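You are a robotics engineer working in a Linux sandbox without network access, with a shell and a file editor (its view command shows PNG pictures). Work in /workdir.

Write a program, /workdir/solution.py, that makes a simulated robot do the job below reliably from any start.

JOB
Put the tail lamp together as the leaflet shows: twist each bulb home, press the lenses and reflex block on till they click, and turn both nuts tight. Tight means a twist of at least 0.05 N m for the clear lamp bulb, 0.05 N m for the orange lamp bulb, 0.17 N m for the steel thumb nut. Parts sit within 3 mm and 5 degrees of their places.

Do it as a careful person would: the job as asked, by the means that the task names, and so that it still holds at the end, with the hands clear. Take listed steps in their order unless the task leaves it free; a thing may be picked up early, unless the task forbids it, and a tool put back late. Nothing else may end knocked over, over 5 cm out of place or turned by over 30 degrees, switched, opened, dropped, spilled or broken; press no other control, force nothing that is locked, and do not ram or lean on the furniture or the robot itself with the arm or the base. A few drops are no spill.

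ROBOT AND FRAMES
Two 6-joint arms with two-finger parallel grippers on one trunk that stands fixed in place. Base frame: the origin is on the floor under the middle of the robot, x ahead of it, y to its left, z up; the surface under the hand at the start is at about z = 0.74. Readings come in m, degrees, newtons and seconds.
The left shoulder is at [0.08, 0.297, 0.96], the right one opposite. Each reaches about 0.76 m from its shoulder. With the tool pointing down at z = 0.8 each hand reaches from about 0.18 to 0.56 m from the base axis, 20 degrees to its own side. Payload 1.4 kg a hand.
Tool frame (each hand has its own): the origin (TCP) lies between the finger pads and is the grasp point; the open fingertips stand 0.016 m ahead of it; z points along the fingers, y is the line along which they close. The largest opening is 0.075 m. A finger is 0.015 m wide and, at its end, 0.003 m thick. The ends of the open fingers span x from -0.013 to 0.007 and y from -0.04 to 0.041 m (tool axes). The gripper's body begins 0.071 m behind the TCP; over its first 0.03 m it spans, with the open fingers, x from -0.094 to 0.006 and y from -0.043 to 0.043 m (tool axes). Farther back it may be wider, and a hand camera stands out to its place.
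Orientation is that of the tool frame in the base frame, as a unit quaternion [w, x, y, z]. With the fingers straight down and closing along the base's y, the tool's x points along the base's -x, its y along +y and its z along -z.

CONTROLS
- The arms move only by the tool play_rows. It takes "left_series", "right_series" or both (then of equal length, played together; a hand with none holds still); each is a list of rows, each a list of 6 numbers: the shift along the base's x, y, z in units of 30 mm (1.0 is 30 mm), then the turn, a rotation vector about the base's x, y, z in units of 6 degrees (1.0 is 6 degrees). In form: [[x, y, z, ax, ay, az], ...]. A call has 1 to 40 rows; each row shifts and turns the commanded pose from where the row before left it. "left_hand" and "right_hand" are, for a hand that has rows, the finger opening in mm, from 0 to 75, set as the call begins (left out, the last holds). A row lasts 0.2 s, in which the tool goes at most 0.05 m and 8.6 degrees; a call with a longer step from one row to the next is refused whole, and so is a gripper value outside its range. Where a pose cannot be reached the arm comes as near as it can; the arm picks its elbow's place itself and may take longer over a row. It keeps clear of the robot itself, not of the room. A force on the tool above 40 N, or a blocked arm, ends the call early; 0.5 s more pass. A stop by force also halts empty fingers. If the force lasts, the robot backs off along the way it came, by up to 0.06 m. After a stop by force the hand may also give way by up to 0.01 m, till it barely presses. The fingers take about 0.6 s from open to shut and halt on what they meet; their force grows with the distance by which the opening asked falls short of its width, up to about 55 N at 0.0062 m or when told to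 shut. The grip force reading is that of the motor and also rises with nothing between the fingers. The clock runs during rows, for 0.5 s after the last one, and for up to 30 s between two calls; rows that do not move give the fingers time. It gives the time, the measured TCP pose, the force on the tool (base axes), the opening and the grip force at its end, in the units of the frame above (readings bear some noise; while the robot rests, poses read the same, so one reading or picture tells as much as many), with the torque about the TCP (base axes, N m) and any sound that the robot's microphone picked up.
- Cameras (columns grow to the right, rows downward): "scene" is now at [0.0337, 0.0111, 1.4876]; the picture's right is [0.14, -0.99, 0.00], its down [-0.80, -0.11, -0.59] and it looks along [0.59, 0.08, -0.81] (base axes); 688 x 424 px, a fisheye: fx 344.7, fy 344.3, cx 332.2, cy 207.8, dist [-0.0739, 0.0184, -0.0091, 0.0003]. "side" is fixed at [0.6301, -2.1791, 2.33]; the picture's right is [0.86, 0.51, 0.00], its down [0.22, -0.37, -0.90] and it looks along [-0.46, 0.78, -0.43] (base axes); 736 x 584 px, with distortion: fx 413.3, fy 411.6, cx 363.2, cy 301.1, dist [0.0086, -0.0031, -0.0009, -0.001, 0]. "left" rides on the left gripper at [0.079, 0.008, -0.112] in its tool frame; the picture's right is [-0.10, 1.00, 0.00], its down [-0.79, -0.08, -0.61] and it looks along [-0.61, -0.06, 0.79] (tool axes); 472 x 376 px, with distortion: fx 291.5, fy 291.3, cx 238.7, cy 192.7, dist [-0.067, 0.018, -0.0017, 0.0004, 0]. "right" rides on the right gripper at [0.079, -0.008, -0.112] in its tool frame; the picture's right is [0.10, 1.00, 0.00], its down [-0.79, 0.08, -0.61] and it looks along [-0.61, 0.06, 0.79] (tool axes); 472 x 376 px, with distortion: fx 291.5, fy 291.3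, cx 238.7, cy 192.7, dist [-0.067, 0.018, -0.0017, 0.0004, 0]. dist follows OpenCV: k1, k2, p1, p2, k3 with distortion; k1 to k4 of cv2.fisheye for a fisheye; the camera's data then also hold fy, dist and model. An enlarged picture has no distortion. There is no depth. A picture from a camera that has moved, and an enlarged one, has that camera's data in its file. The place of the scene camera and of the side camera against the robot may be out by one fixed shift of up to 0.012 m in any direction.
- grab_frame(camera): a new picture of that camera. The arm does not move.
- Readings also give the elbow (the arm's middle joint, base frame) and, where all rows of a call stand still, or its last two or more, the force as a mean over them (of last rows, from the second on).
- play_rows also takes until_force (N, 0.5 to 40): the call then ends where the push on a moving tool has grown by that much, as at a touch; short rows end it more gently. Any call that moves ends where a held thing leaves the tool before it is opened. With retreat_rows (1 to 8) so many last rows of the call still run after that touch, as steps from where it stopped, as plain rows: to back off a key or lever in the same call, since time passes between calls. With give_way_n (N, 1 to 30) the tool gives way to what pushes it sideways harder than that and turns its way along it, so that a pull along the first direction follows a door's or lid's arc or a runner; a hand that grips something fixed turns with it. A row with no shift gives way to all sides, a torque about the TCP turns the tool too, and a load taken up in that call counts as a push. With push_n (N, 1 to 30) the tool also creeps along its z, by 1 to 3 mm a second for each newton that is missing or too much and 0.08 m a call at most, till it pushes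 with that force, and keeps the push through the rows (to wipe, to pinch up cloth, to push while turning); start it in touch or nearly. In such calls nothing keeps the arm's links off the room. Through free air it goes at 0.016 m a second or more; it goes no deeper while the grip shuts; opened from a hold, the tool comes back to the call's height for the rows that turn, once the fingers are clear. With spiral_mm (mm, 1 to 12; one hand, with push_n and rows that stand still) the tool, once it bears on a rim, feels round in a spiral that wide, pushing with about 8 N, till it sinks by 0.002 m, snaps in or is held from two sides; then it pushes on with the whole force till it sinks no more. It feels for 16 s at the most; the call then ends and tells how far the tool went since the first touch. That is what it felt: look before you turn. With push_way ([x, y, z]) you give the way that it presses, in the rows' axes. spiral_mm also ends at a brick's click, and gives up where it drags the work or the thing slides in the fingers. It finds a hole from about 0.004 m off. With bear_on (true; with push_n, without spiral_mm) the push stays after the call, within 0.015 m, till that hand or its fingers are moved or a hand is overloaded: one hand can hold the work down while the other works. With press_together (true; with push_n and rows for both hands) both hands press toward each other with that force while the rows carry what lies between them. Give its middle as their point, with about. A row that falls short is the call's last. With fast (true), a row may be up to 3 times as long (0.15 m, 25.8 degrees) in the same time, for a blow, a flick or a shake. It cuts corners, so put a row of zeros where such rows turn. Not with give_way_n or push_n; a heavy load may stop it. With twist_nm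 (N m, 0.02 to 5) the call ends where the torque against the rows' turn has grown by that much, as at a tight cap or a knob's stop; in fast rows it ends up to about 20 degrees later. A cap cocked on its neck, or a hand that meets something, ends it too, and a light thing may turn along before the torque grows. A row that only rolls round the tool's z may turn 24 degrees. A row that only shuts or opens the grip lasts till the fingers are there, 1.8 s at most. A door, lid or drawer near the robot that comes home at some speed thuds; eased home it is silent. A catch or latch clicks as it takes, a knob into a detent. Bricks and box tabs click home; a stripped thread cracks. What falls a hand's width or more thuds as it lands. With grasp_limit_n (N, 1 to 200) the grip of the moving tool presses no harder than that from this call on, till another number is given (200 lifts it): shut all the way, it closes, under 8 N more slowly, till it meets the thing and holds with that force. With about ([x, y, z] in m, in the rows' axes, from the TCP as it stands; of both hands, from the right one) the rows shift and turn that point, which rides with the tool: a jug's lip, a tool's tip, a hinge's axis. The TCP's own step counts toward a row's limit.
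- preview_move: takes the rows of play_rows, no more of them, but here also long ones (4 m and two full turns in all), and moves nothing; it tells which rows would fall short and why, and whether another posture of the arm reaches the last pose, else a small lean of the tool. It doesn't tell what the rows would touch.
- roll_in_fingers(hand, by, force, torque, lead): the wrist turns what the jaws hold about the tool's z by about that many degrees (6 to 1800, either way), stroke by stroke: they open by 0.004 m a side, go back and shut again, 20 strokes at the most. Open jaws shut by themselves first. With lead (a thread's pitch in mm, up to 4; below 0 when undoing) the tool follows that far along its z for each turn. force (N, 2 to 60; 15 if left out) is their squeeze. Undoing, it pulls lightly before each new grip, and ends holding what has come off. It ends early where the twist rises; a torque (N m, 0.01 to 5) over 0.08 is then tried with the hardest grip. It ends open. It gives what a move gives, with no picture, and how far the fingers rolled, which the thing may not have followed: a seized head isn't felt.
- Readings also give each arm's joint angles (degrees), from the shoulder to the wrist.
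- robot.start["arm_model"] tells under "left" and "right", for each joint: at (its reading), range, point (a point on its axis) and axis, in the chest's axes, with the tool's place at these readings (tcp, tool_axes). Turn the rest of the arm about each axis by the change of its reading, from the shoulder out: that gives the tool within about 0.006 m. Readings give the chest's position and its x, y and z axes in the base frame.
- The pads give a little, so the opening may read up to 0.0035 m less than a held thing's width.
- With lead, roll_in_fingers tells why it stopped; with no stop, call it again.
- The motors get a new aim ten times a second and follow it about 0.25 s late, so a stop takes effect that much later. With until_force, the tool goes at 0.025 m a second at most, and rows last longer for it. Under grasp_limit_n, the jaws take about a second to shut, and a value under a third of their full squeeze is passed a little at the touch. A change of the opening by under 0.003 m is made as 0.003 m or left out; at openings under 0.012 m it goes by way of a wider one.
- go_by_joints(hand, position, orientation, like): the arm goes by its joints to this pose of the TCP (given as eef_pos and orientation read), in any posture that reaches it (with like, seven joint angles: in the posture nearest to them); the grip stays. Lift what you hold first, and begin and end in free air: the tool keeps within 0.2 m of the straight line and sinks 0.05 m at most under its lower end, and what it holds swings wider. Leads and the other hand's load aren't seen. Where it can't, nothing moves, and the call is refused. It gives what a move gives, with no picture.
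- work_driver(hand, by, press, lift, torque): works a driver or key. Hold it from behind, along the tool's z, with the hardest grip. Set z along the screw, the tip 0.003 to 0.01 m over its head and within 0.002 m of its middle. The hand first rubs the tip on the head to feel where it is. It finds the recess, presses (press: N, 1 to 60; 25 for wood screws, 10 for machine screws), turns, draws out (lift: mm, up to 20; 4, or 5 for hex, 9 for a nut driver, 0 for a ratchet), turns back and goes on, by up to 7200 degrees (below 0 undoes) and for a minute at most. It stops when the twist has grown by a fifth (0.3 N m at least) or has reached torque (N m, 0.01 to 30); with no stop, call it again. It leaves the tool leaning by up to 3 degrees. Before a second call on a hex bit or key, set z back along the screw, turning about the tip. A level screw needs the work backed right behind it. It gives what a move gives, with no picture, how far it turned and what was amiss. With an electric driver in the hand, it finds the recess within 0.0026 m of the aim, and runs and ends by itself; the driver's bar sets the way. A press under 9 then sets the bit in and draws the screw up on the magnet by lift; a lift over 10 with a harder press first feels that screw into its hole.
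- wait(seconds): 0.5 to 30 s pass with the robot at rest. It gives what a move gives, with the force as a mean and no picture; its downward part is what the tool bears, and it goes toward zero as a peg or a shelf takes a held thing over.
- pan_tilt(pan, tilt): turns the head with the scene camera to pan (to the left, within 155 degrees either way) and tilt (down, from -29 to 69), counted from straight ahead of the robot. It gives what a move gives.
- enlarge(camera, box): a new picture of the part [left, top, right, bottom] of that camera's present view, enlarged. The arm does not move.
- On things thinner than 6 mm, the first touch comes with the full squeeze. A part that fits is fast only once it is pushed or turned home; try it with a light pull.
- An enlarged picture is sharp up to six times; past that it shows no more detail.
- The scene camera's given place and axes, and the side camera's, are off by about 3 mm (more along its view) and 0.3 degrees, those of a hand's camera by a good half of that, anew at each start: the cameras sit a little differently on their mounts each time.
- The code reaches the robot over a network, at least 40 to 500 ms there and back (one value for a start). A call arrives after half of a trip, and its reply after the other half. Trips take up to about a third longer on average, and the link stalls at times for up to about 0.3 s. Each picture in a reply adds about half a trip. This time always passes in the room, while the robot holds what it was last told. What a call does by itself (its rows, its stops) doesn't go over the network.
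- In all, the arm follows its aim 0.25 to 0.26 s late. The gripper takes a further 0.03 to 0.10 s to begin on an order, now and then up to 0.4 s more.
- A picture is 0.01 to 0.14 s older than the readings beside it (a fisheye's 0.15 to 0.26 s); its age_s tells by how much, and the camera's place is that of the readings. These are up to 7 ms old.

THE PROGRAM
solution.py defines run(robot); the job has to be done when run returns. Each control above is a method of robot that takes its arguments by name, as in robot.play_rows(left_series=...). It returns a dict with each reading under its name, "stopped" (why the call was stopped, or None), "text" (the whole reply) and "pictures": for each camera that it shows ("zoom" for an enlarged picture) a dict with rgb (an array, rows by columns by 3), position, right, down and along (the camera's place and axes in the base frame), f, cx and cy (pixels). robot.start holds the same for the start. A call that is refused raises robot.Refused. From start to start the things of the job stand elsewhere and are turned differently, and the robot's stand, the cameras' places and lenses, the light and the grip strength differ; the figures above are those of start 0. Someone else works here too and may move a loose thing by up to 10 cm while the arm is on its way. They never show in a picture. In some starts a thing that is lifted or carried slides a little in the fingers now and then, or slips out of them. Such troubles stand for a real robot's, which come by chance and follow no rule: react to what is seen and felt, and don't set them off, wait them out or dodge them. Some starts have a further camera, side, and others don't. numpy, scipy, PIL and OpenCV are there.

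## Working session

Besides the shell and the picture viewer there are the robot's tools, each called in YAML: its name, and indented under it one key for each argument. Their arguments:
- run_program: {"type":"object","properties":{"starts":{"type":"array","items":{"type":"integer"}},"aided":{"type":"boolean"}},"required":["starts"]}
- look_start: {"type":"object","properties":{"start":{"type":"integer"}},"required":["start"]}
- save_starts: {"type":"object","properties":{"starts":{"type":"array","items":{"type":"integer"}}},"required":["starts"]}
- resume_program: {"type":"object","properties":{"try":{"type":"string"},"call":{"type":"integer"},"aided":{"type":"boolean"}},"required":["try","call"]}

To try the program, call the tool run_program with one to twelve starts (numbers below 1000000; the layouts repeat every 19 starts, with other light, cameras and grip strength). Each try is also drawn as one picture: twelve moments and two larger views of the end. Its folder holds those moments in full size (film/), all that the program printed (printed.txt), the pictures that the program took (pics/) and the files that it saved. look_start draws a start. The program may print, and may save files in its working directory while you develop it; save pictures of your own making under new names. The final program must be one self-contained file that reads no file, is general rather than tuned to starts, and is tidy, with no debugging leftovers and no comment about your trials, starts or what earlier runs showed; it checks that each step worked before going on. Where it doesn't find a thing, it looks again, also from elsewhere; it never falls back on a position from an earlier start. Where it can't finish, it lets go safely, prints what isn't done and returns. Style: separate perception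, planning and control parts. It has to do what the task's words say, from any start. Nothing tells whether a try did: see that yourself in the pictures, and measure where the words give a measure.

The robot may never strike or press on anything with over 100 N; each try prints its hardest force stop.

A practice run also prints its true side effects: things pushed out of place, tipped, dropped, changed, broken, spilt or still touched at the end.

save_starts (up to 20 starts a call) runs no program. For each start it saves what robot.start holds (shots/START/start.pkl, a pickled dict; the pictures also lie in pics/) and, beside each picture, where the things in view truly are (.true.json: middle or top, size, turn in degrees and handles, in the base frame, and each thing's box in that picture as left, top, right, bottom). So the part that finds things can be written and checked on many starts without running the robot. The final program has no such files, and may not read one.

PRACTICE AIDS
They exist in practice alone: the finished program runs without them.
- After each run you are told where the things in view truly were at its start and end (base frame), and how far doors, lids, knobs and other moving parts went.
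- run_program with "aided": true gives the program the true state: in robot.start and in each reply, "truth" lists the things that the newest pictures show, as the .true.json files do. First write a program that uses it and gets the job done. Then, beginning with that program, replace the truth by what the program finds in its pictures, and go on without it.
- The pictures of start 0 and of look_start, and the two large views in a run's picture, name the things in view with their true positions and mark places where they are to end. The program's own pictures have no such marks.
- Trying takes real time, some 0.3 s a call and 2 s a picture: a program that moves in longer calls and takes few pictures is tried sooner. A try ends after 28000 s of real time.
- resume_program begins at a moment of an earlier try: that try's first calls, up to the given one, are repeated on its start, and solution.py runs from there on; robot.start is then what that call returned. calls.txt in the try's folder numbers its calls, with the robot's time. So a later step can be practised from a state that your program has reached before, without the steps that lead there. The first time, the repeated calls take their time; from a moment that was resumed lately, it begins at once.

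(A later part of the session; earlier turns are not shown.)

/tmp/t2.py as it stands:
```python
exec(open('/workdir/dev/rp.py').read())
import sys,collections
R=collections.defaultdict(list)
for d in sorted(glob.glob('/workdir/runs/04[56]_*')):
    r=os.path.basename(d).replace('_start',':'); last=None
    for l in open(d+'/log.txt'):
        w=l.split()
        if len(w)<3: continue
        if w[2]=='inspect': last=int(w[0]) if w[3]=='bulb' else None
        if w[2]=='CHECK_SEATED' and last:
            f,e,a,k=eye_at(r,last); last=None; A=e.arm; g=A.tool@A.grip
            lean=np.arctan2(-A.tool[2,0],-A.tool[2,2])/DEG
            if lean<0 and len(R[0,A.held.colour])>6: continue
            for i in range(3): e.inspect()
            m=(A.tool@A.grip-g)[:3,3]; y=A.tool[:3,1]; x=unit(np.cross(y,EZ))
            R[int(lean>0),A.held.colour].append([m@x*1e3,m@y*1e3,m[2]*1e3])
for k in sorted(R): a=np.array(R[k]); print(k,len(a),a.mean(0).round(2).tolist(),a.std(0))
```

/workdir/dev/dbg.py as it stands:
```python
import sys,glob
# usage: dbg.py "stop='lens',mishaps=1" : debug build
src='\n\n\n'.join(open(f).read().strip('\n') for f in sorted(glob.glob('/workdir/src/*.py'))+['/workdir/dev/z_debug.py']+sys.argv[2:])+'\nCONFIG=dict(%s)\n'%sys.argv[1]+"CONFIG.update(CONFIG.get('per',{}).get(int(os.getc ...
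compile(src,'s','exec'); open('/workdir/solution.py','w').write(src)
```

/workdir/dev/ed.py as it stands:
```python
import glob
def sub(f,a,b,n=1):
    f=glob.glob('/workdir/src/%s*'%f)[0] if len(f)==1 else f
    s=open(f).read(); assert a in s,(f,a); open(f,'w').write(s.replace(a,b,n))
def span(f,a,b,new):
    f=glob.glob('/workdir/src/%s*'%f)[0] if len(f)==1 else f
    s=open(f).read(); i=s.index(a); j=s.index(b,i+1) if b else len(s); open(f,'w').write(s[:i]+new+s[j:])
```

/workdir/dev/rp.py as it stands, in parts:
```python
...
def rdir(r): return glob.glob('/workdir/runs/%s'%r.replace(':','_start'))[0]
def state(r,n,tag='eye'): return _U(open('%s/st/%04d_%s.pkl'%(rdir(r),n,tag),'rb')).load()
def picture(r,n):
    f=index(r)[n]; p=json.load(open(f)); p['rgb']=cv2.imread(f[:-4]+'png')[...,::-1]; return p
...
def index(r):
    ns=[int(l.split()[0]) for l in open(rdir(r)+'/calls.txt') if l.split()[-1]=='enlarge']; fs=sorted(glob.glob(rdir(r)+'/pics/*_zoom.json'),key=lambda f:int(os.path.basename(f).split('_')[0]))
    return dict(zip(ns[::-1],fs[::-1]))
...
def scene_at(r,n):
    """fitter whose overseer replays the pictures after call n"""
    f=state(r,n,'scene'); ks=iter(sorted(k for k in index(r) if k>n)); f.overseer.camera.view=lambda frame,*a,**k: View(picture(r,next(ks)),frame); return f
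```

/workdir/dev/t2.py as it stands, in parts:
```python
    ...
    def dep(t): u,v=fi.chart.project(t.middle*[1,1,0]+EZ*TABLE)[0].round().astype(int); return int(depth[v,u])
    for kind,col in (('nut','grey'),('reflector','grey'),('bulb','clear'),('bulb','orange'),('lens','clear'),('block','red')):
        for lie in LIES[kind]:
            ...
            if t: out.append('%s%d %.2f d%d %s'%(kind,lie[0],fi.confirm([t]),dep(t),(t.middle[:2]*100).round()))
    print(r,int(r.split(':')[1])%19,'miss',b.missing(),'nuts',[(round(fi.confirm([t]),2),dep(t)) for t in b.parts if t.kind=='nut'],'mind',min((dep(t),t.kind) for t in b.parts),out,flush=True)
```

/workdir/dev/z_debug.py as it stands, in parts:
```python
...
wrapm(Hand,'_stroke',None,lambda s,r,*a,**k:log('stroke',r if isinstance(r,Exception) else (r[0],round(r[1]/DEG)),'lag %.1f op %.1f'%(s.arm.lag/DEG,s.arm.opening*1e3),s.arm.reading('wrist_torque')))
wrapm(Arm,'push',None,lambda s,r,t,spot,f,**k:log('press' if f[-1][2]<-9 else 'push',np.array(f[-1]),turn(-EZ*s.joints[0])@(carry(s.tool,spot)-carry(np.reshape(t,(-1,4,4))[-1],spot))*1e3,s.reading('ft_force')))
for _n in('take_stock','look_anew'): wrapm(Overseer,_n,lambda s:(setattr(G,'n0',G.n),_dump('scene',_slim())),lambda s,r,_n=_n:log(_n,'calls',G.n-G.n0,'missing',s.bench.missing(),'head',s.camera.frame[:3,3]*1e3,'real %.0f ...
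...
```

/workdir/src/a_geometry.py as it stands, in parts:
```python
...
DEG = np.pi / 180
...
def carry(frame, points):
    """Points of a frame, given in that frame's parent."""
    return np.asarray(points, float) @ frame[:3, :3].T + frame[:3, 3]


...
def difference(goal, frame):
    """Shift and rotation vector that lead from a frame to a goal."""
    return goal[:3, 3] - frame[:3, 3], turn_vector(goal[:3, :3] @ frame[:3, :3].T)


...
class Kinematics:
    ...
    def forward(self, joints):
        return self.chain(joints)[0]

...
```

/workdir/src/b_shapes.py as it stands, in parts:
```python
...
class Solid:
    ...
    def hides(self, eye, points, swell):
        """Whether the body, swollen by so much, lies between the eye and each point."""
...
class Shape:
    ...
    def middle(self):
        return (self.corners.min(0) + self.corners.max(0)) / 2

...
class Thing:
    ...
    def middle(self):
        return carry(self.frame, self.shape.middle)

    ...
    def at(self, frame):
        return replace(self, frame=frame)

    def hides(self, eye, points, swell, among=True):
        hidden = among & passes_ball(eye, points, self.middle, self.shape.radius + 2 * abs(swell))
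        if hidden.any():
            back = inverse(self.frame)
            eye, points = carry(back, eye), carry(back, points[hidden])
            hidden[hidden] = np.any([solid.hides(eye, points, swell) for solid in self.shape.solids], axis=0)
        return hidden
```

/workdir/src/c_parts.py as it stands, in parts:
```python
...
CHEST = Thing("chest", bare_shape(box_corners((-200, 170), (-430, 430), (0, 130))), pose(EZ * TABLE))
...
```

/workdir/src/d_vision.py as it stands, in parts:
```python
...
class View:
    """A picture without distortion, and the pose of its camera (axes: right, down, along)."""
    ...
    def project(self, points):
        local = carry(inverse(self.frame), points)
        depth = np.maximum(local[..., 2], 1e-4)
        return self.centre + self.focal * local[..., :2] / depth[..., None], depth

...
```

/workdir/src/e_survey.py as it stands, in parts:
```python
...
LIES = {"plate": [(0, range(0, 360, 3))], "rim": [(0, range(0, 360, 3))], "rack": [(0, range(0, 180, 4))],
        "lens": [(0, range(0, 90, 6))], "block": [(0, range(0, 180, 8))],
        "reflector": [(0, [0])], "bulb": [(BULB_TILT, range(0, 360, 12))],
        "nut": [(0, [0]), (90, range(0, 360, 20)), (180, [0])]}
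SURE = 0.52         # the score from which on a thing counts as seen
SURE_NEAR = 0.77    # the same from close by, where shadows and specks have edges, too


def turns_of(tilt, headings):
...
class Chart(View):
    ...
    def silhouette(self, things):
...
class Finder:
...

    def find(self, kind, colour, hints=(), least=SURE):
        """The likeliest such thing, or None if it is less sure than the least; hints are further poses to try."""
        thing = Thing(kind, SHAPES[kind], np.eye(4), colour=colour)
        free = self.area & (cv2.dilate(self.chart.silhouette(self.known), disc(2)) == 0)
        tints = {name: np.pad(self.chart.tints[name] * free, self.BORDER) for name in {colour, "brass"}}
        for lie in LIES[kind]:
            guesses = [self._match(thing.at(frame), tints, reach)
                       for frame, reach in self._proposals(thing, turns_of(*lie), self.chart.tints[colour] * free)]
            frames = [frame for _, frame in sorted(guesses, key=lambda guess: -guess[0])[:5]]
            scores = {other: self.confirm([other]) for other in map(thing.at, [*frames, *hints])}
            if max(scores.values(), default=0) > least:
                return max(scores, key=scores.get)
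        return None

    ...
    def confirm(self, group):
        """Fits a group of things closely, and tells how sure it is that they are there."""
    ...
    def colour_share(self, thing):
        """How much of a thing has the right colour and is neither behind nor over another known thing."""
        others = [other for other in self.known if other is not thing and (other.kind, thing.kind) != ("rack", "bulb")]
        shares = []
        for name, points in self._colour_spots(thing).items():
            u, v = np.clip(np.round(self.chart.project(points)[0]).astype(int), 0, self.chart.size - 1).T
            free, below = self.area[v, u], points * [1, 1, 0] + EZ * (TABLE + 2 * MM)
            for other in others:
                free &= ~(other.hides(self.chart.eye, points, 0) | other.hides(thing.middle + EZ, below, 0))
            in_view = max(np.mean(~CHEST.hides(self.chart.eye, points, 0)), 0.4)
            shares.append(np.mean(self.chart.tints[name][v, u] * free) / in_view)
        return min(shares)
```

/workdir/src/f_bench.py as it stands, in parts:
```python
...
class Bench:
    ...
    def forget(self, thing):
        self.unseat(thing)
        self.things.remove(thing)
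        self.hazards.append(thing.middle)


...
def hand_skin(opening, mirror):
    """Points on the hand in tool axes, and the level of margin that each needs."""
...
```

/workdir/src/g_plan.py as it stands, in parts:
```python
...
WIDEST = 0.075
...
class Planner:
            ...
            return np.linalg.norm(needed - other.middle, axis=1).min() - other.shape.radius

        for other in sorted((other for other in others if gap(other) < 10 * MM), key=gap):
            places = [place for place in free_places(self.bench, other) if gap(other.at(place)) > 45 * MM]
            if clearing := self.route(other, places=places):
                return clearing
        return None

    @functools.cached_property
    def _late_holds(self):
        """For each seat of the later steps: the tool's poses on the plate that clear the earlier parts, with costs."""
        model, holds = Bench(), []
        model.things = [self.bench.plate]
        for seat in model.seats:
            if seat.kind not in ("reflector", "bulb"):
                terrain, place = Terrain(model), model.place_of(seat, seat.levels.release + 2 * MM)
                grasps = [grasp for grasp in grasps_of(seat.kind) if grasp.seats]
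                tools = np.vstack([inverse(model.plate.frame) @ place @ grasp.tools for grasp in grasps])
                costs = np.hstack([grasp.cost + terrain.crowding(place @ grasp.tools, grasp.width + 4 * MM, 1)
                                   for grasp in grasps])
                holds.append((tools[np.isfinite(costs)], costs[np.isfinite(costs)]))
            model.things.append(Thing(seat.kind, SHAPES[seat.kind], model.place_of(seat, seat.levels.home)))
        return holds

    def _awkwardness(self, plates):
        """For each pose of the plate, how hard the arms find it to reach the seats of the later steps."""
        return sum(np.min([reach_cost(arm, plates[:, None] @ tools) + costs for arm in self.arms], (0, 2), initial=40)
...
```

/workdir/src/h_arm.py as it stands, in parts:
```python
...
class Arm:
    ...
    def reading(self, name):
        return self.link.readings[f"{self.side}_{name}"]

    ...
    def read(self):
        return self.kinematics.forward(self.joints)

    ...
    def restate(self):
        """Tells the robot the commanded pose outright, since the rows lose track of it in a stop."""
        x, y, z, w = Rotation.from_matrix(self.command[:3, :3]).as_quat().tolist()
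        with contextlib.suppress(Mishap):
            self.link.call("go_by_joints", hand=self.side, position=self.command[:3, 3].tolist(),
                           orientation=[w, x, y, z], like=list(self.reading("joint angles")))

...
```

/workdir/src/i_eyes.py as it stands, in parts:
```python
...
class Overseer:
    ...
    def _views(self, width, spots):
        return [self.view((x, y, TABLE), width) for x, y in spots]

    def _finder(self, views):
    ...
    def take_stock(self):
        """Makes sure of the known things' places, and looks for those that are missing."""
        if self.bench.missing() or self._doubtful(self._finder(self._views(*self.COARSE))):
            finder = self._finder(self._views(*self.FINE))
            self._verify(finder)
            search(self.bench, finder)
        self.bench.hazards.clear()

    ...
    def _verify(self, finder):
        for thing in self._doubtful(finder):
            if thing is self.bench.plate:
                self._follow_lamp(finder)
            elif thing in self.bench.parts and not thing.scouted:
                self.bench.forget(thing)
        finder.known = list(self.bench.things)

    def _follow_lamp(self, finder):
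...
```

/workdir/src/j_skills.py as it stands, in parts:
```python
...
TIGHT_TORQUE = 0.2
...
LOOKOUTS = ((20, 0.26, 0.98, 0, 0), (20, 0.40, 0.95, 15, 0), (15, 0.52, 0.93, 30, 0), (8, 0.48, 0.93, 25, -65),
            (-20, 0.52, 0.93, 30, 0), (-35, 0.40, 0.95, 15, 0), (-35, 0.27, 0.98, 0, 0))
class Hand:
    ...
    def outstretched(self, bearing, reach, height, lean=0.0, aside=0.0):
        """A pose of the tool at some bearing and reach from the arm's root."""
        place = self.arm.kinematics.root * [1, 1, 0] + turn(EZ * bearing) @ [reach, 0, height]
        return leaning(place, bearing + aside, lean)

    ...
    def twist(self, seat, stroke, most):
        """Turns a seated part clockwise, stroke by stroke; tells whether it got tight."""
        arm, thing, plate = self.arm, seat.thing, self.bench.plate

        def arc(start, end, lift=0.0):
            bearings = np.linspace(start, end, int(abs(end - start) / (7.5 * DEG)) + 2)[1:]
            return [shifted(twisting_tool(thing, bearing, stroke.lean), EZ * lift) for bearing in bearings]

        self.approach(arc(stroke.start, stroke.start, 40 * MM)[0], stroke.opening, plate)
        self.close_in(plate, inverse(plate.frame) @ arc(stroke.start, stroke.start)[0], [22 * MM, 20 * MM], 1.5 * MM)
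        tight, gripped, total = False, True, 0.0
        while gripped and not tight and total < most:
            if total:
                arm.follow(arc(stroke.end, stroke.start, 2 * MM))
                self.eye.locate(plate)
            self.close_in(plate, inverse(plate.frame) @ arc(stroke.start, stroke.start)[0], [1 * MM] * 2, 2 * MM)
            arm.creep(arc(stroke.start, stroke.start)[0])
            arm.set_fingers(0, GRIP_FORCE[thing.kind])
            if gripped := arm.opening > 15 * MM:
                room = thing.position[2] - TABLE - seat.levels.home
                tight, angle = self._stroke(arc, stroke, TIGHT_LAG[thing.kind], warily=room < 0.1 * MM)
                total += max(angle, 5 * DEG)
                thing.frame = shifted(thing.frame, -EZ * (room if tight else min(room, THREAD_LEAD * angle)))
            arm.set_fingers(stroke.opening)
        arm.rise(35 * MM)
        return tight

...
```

```bash
cd /workdir && cat > dev/t.py <<'EOF'
exec(open('/workdir/dev/ed.py').read())
sub('e',"""SURE_NEAR = 0.77    # the same from close by, where shadows and specks have edges, too
""","""SURE_NEAR = 0.77    # the same from close by, where shadows and specks have edges, too
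FRINGE = 42         # pixels along the edges of table and leaflet, where any corner looks like a toppled nut
""")
sub('e',"""    def find(self, kind""","""    @functools.cached_property
    def inland(self):
        \"\"\"The area without its fringe.\"\"\"
        area = np.pad(self.area | self.chart.silhouette([CHEST]), 1)
        return cv2.distanceTransform(area, cv2.DIST_L2, 3)[1:-1, 1:-1] > FRINGE

    def _pixels(self, points):
        \"\"\"Rows and columns in which the chart shows some points.\"\"\"
        return tuple(np.clip(np.round(self.chart.project(points)[0]).astype(int), 0, self.chart.size - 1).T[::-1])

    def find(self, kind""")
sub('e',"""            frames = [frame for _, frame in sorted(guesses, key=lambda guess: -guess[0])[:5]]
            scores = {other: self.confirm([other]) for other in map(thing.at, [*frames, *hints])}
""","""            frames = [frame for _, frame in sorted(guesses, key=lambda guess: -guess[0])
                      if lie is LIES[kind][0] or self.inland[self._pixels(thing.at(frame).middle)]]
            scores = {other: self.confirm([other]) for other in map(thing.at, [*frames[:5], *hints])}
""")
sub('e',"""            u, v = np.clip(np.round(self.chart.project(points)[0]).astype(int), 0, self.chart.size - 1).T
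            free, below = self.area[v, u], points""","""            pixels = self._pixels(points)
            free, below = self.area[pixels], points""")
sub('e',"self.chart.tints[name][v, u] * free","self.chart.tints[name][pixels] * free")
sub('i',"""            elif thing in self.bench.parts and not thing.scouted:
                self.bench.forget(thing)
        finder.known = list(self.bench.things)
""","""            elif thing in self.bench.parts and not thing.scouted and not self._behind_lamp(thing):
                self.bench.forget(thing)
        finder.known = list(self.bench.things)

    def _behind_lamp(self, thing):
        hidden = [part.hides(self.camera.frame[:3, 3], thing.corners, 0) for part in self.bench.lamp]
        return np.any(hidden, axis=0).mean() > 0.2
""")
sub('j',"""        tight, gripped, total = False, True, 0.0
""","""        tight, gripped, total, resisted = False, True, 0.0, 0
""")
sub('j',"""                total += max(angle, 5 * DEG)
""","""                resisted = resisted + 1 if arm.reading("wrist_torque")[2] > TIGHT_TORQUE else 0
                tight |= resisted > 2       # weak fingers slide round a part that is tight
                total += max(angle, 5 * DEG)
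""")
EOF
python dev/t.py
R="064:800195 064:800176 063:800119 056:600012 059:700005 063:800036 059:700011 056:600003"
(python dev/t2.py 064:800195 064:800176 063:800119 056:600012 > /tmp/a.txt 2>&1 &  python dev/t2.py 059:700005 063:800036 059:700011 056:600003 > /tmp/b.txt 2>&1; wait); cat /tmp/a.txt /tmp/b.txt | sed -E "s/np.float(64|32)//g; s/miss \[\] //; s/'//g; s/ +/ /g; s/\. / /g; s/\.\]/]/g" | sort -k2,2n | cut -c1-230
cat > dev/t.py <<'EOF'
exec(open('/workdir/dev/rp.py').read())
for r,n in (('064:800195',869),('064:800138',866)):
    ns=[int(os.path.basename(p)[:4]) for p in glob.glob(rdir(r)+'/st/*_scene.pkl')]; m=max(k for k in ns if k<n)
    f=scene_at(r,m); o=f.overseer
    print([(t.kind,np.any([p.hides(o.camera.frame[:3,3],t.corners,0) for p in f.bench.lamp],axis=0).mean()) for t in f.bench.parts])
    o.take_stock(); print([(t.kind,t.middle*1e3) for t in f.bench.parts])
EOF
python dev/t.py; W=150 dev/lg 064:800157 800 912 'PICK|INSERT|inspect|MISHAP|MOUTH|STIR'
```

```text
056:600003 2 nuts [((0.8), 43), ((0.71), 170)] mind (24, bulb) [nut0 0.46 d173 [ 99 -52], nut90 0.56 d173 [ 99 -52]]
063:800036 3 nuts [((0.77), 182), ((0.73), 196)] mind (19, bulb) [nut90 0.71 d11 [ 97 -65]]
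059:700005 7 nuts [((0.72), 115), ((0.72), 179)] mind (28, reflector) [nut0 0.55 d173 [ 99 -42], nut90 0.67 d174 [ 99 -42], nut180 0.00 d171 [100 -42]]
063:800119 10 nuts [((0.83), 242), ((0.72), 202)] mind (19, bulb) [nut0 0.37 d10 [67 25], nut90 0.72 d31 [59 61], nut180 0.36 d12 [67 25]]
064:800176 10 nuts [((0.75), 203), ((0.89), 243)] mind (16, bulb) [nut0 0.50 d10 [68 26], nut90 0.65 d30 [60 62], nut180 0.38 d13 [68 26]]
064:800195 10 nuts [((0.82), 239), ((0.77), 199)] mind (13, bulb) [nut90 0.57 d6 [67 25], nut180 0.35 d9 [66 26]]
056:600012 11 nuts [((0.87), 118), ((0.87), 133)] mind (35, lens) [nut90 0.70 d24 [ 90 -68], reflector0 0.35 d18 [90 16]]
059:700011 13 nuts [((0.88), 97), ((0.73), 167)] mind (47, bulb) [nut0 0.50 d28 [96 23], nut90 0.52 d21 [ 96 -62], nut180 0.41 d26 [96 23], reflector0 0.39 d25 [ 96 -61]]
[('rim', np.float64(0.125)), ('block', np.float64(0.0)), ('nut', np.float64(0.825)), ('nut', np.float64(0.0))]
[('rim', array([611.4,  86.5, 745.8])), ('block', array([325.5,  94.5, 753. ])), ('nut', array([426.6, 265.1, 748. ])), ('nut', array([507.1, 353.7, 748. ]))]
[('rim', np.float64(0.03125)), ('nut', np.float64(0.6)), ('nut', np.float64(0.0))]
[('rim', array([599.3,  18.9, 745.8])), ('nut', array([438. , 267.9, 748. ])), ('nut', array([516.9, 357.8, 748. ]))]
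804 inspect lens x1 sup 0.80 [-0.8 -0. 0.5] [-0. -0.3 0.] op 57.1 T[-15.9 -100.3 55.] tilt 0 est[-14.2 -98.3 54.9] 
804 INSERT left STOP lens
807 inspect lens x1 sup 0.88 [0.7 0.2 -0.4] [0. 0.8 0.] op 57.1 T[-114.6 -4.7 112.] tilt 1 est[-113.6 -3.8 110.6] 
809 _PASS_MOUTH left
816 inspect lens x1 sup 0.88 [0.2 -0. -0.2] [0.1 0.1 0.] op 57.1 T[-113.6 -0.7 65.] tilt 1 est[-115.4 0.3 65.] 
816 _PASS_MOUTH left
821 inspect lens x1 sup 0.84 [0.1 0. -0.1] [0. -0. 0.] op 57.1 T[-111.4 -0.8 46.] tilt 0 est[-113.4 -0.1 45.3] 
821 _STIR left
825 inspect lens x1 sup 0.84 [0. 0. -0.] [-0. -0. -0.] op 57.1 T[-111.9 -1.7 45.] tilt 0 est[-113.5 -0.2 45.] 
834 inspect lens x1 sup 0.83 [0.1 0. -0.] [-0. 0.1 0.] op 57.1 T[-110.5 -1.3 46.] tilt 1 est[-112.5 -0.4 45.9] 
834 _STIR left
839 inspect lens x1 sup 0.83 [-0.1 -0. 0.] [0. -0. -0.] op 57.1 T[-111.9 -1.7 45.] tilt 0 est[-113.7 -0.8 45.1] 
852 inspect lens x1 sup 0.81 [0.1 0. -0.] [-0. 0.1 0.] op 57.1 T[-110.1 -0.4 47.] tilt 1 est[-111.3 0.2 46.1] 
852 _STIR left
856 inspect lens x1 sup 0.83 [-0.1 -0. 0.] [0. -0.1 -0.] op 57.1 T[-111.9 -1.7 46.] tilt 0 est[-113. -0.5 45.3] 
865 inspect lens x1 sup 0.84 [0. -0. -0.] [-0. -0. 0.] op 57.1 T[-112.8 -1.2 45.] tilt 1 est[-114.5 0. 44.9] 
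865 _STIR left
874 inspect lens x1 sup 0.84 [-0. 0. -0.] [-0. -0.1 0.] op 57.1 T[-112.8 -1.2 45.] tilt 1 est[-115.2 0.1 44.9] 
881 inspect lens x1 sup 0.81 [0. 0.1 0.] [-0. 0.1 -0.] op 57.1 T[-110.1 -2.6 47.] tilt 1 est[-112.4 -2. 46.7] 
881 _STIR left
889 inspect lens x1 sup 0.83 [-0.1 -0. 0.] [0. -0.1 -0.] op 57.1 T[-112.3 -2.6 46.] tilt 0 est[-114.9 -1.6 45.9] 
900 inspect lens x1 sup 0.83 [-0.1 -0. -0.] [-0. 0. 0.] op 57.1 T[-110. 1.9 47.] tilt 1 est[-110.5 2.8 47.1] 
900 _STIR left
906 inspect lens x1 sup 0.84 [-0. -0. -0.] [0. -0.2 0.] op 57.1 T[-113.6 -0.7 46.] tilt 1 est[-114.1 0.7 46.] 
908 MISHAP the lens does not go into its seat
```

```bash
cd /workdir && python - <<'EOF'
s=open('dev/t2.py').read()
i=s.index("    for kind,col in"); j=s.index("    print(r,int")
s=s[:i]+"""    t=fi.find('nut','grey',least=0.45)
    if t: out.append('z%.1f %.2f d%d %s'%(t.frame[2,2],fi.confirm([t]),dep(t),(t.middle[:2]*100).round()))
    if t: print(r,out,flush=True)
"""
open('dev/t2.py','w').write(s)
EOF
R=$(for d in runs/05[5679]_* runs/06[034]_*; do [ -f $d/st/0013_state.pkl ] && [ -d $d/pics ] && echo $d; done | sed 's/runs\///; s/_start/:/')
A=$(echo $R | tr ' ' '\n' | awk 'NR%2'); B=$(echo $R | tr ' ' '\n' | awk 'NR%2==0')
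(python dev/t2.py $A > /tmp/a.txt 2>&1 &  python dev/t2.py $B > /tmp/b.txt 2>&1; wait); cat /tmp/a.txt /tmp/b.txt
```

```text
055:300020 ['z1.0 0.48 d9 [67. 25.]']
056:600003 ['z1.0 0.46 d173 [ 99. -52.]']
059:700012 ['z1.0 0.47 d43 [100. -52.]']
064:800176 ['z1.0 0.50 d10 [68. 26.]']
056:600002 ['z1.0 0.80 d202 [54. 23.]']
057:171 ['z1.0 0.49 d168 [ 99. -36.]']
059:700005 ['z1.0 0.55 d173 [ 99. -42.]']
059:700011 ['z1.0 0.50 d28 [96. 23.]']
```

```bash
cd /workdir && cat > dev/t.py <<'EOF'
exec(open('/workdir/dev/rp.py').read())
r='056:600002'
f=state(r,13,'state'); print([(t.middle*1e3,t.frame[2,2]) for t in f.bench.parts if t.kind=='nut'])
ks=iter(range(6,14)); f.overseer.camera.view=lambda frame,*a,**k: View(picture(r,next(ks)),frame)
o=f.overseer; b=f.bench; b.things=[t for t in b.things if t.kind!='nut']
fi=o._finder(o._views(*o.FINE))
for i in range(2):
    t=fi.find('nut','grey'); print(t.middle*1e3,fi.colour_share(t),fi.confirm([t])); fi.known.append(t)
EOF
python dev/t.py; W=120 dev/lg 056:600002 0 3000 'FORGET|MISHAP'
```

```text
[(array([550., 470., 748.]), np.float64(1.0))]
[466.6 235.2 748. ] 0.8808606863021851 0.8763102725366877
[540.  228.6 748. ] 0.8215063810348511 0.8004158004158004
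13 FORGET grey nut [549.8 470. 748.]
37 FORGET grey nut [550. 470. 748.]
39 MISHAP a nut nearby may have been moved
50 FORGET grey nut [550. 470. 748.]
58 FORGET grey nut [550. 470. 748.]
102 FORGET grey nut [550. 470. 748.]
140 FORGET grey nut [550. 470. 748.]
178 FORGET grey nut [550. 470. 748.]
217 FORGET grey nut [550. 470. 748.]
242 FORGET grey nut [550. 470. 748.]
305 FORGET grey nut [550. 470. 748.]
367 FORGET grey nut [550. 470. 748.]
425 FORGET grey nut [549.8 470.2 748.]
452 FORGET grey nut [550. 470. 748.]
510 FORGET grey nut [550. 470. 748.]
564 FORGET grey nut [550. 470. 748.]
616 FORGET grey nut [550. 470. 748.]
673 FORGET grey nut [550. 470. 748.]
701 FORGET grey nut [550. 470. 748.]
750 FORGET grey nut [550. 470. 748.]
805 FORGET grey nut [550. 470.1 748.]
865 FORGET grey nut [550. 470. 748.]
868 FORGET grey nut [550. 470. 748.]
868 MISHAP the nut does not show where it should be
887 FORGET grey nut [550. 470. 748.]
890 FORGET grey nut [550. 470. 748.]
890 MISHAP the nut does not show where it should be
909 FORGET grey nut [550. 470. 748.]
912 FORGET grey nut [550. 470. 748.]
912 MISHAP the nut does not show where it should be
923 FORGET grey nut [550. 470. 748.]
```

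```bash
cd /workdir && cat > dev/t.py <<'EOF'
exec(open('/workdir/dev/rp.py').read())
seen={}
for p in sorted(glob.glob('runs/0[4-6]*/st/0013_state.pkl')):
    r=p.split('/')[1].replace('_start',':'); seen[int(r.split(':')[1])%19]=r
for L,r in sorted(seen.items()):
    try: f=state(r,13,'state')
    except Exception as x: print(L,r,x); continue
    b=f.bench; E=ConvexHull(b.table).equations; E=E[E[:,0]>0.3]; out=[]
    for h in f.hands:
        o=h.arm.mirror*DEG; d=[]
        for bearing,reach,height,lean,aside in LOOKOUTS:
            s=carry(h.outstretched(bearing*o,reach,height,lean*DEG,aside*o),hand_skin(WIDEST,h.arm.mirror)[0])
            d.append(-(s[:,:2]@E[:,:2].T+E[:,2]).max())
        out.append(round(min(d)*1e3))
    print(L,r,out,end=' | ')
EOF
python dev/t.py
```

```text
0 057:171 [369, 369] | 1 060:700037 [369, 369] | 2 056:600003 [369, 369] | 3 063:800036 [369, 369] | 4 063:800208 [369, 369] | 5 059:700003 [369, 369] | 6 056:600007 [369, 369] | 7 059:700024 [369, 369] | 8 063:800136 [369, 369] | 9 063:800080 [369, 369] | 10 064:800214 [115, 173] | 11 059:700009 [17, 309] | 12 059:700010 [369, 369] | 13 063:800198 [65, 346] | 14 059:700012 [369, 369] | 15 049:243 [9, 304] | 16 063:800182 [369, 369] | 17 050:245 [369, 369] | 18 050:246 [217, 251] | 
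```

```bash
cd /workdir && W=150 dev/lg 064:800100 1183 1206; W=150 dev/lg 064:800176 820 850 'PICK|close_in|MISHAP';  W=150 dev/lg 064:800214 660 684 'PICK|close_in|MISHAP|locate'; cat > dev/t.py <<'EOF'
exec(open('/workdir/dev/rp.py').read())
for r,n,s in (('064:800100',1200,'right'),('064:800214',1189,'left'),('064:800176',841,'right'),('064:800214',681,'right')):
    f=state(r,n,'state'); a=next(a for a in f.arms if a.side==s)
    print(r,'aim',a.aim/DEG,'is',a.joints/DEG,'miss',difference(a.read,a.kinematics.forward(a.aim))[0]*1e3,'F',a.reading('ft_force'),a.reading('joint angles'),a.reading('elbow'))
    print('   ',str(f.link.readings.get('text'))[:330].replace('\n',' '))
EOF
python dev/t.py
```

```text
1183 TWIST right right nut lean 30 100..-32
1185 locate r plate x1 sup 0.90/0.84 n338 [-2.1 1.4 1.2] [-0.3 0.5 0.2] slide [1.1 -0.4 0. 0.2] 
1187 locate r plate x1 sup 0.90/0.86 n302 [0.3 -1.2 0.1] [-0.2 0. -0.1] slide [-0.3 -0.2 0. 0.2] 
1189 locate r plate x1 sup 0.91/0.85 n314 [-0.3 2.6 -1.3] [-0. 0.1 0.] slide [0.2 -0.3 0. -0.1] 
1189 close_in -> [1.6 1.3 17.6] [0.2 0. 0.1]
1191 locate r plate x1 sup 0.89/0.79 n275 [0.7 -1.3 0.6] [0.2 -0.1 0.] slide [-0.3 -0.1 0. -0.1] 
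1193 locate r plate x1 sup 0.91/0.83 n279 [-0.4 0.4 -0.3] [0. 0. -0.] slide [0.1 0.1 0. 0.1] 
1193 close_in -> [2.1 -1.2 6.2] [0.6 -0.3 -0.1]
1196 stroke (False, 132) lag 1.4 op 20.9 [0.16, -0.05, 0.1]
1199 locate r plate x1 sup 0.96/0.94 n304 [1.4 1.6 1.8] [-0.2 -0.1 0.3] slide [0.4 -0.2 0. -0.5] 
1200 close_in -> [14.7 8.6 11.6] [3. -2.6 1.1]
1200 MISHAP something is in the right hand's way
1205 take_stock calls 2 missing [] head [30.7 -3. 1475.9] real 2127 cpu 237
1205 TWIST right right nut lean 30 100..-32
829 PICK right red block [724.8 -379.1 753.] lean 50 > 50 [360. 60.] cost 18.9 q [-2.1 74.2 48.6 15.5 -28.6 31.8]
835 close_in -> [-1.5 0.6 23.1] [0. 0.4 -0.2]
841 close_in -> [3.4 0.5 7.3] [0.1 -0.7 0.2]
841 MISHAP the fingers do not get to the block
661 locate r lens x2 sup 0.90/0.90 n110 [0. 0. 0.] [0. 0. 0.] slide [0.6 -0.7 0. 0.6] FAIL
661 MISHAP the lens may have been moved
667 PICK right red lens [802.1 -142.7 768.9] lean 68 > 68 [320. 140.] cost 18.3 q [11.8 80.1 43.5 -10.4 0.6 0.1]
669 locate r lens x4 sup 0.81/0.81 n107 [-0.5 2.5 -4.3] [0.1 0.1 -0.] slide [5.9 -13.7 0. 3.3] 
671 locate r lens x1 sup 0.96/0.96 n116 [-6.2 -0.3 0.9] [0. 0.2 -0.] slide [1.3 0.2 0. -0.3] 
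673 locate r lens x1 sup 0.97/0.97 n117 [-4.2 2.1 0.7] [0. 0.1 -0.] slide [1. -0.4 0. 0.4] 
675 locate r lens x1 sup 0.95/0.95 n127 [-3.2 2.4 -3.6] [0.3 0. -0.] slide [0.8 -0.4 0. 0.5] 
675 close_in -> [-3.1 3. 20.3] [0.1 0.6 -0.4]
677 locate r lens x1 sup 0.97/0.97 n144 [-1.7 3.4 -0.] [0.4 -0.2 -0.] slide [0.5 -0.7 0. 0.] 
679 locate r lens x1 sup 0.86/0.86 n145 [-1. 0.3 0.1] [-0.2 0. 0.1] slide [0.2 -0. 0. -0.1] 
681 locate r lens x1 sup 0.78/0.78 n139 [0.5 -4. 2.9] [-0.1 -0. 0.1] slide [-0.2 0.8 0. -0.1] 
681 close_in -> [-8. -2.3 -8.1] [-0.4 2.4 0.6]
681 MISHAP the fingers do not get to the lens
064:800100 aim [ 28.1  59.4  59.3  49.6  27.3 -67.6] is [ 28.1  58.8  57.9  44.4  32.5 -69.5] miss [20.1 26.9 21. ] F [3.1, 4.3, 1.6] [28.1, 58.8, 0.0, 58.0, 44.3, 57.5, -69.5] [0.277, -0.1839, 1.0971]
    clock: 1840.7 left_eef_pos: [0.0505, 0.5779, 0.9819] left_orientation: [0.021, -0.703, 0.711, 0.014] left_ft_force: [-0.1, 0.0, -0.1] left_wrist_torque: [0.0, 0.0, 0.02] left_opening: 0.0356 left_gripper_force: 0.0 left_joint angles: [-92.0, 8.3, 0.0, 94.8, 74.1, 89.2, -2.7] left_elbow: [0.0581, 0.3582, 1.2211] right_eef_pos: [0
064:800214 aim [ -0.6   2.7 164.4 -32.5  -8.5   6.6] is [  0.5   1.1 165.4 -27.1  -7.8   8.5] miss [-21.5   8.8  -9.9] F [-7.6, 4.5, 1.1] [-0.8, 1.2, 0.0, 165.5, -27.2, 82.1, -8.5] [0.0852, 0.3, 1.2242]
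    clock: 1990.7 left_eef_pos: [0.3235, 0.287, 0.7893] left_orientation: [0.35, 0.087, 0.932, -0.036] left_ft_force: [-7.6, 4.5, 1.1] left_wrist_torque: [-0.38, -0.41, -0.14] left_opening: 0.0297 left_gripper_force: 0.1 left_joint angles: [-0.8, 1.2, 0.0, 165.5, -27.2, 82.1, -8.5] left_elbow: [0.0852, 0.3, 1.2242] right_eef_pos: [0
064:800176 aim [ -3.3  75.7  40.9  14.4 -27.1  31.1] is [ -3.3  74.8  42.5  13.3 -26.9  30.9] miss [-0.3  0.2  2.4] F [-2.7, 0.7, 0.3] [-3.5, 74.9, 0.0, 42.3, 13.5, 116.9, 30.9] [0.3342, -0.3171, 1.0291]
    0.94 times; it has an f, cx and cy of its own
064:800214 aim [ 8.3 91.9 14.9  2.4  8.2 -3. ] is [ 8.4 92.7 13.8  3.2  8.4 -3.1] miss [-1.2  1.2 -3.3] F [-1.5, 0.6, 1.8] [8.5, 92.1, 0.0, 15.1, 2.4, 81.6, -3.1] [0.3408, -0.258, 0.95]
    0.94 times; it has an f, cx and cy of its own
```

```bash
cd /workdir && rm -rf old/src_065 && cp -r src old/src_065 && python dev/dbg.py "mishaps=20,real=14000" && for d in runs/04[0-9]_* runs/05[0-4]_*; do rm -rf $d/pics $d/film; done; df -h . | tail -1; python -c "print([899992+L+19*k for k,L in enumerate([11,13,15,17,18,14,12,2,6,0,10,10])])"
```

```text
/dev/vda        252G   29G   53G  35% /
[900003, 900024, 900045, 900066, 900086, 900101, 900118, 900127, 900150, 900163, 900192, 900211]
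```

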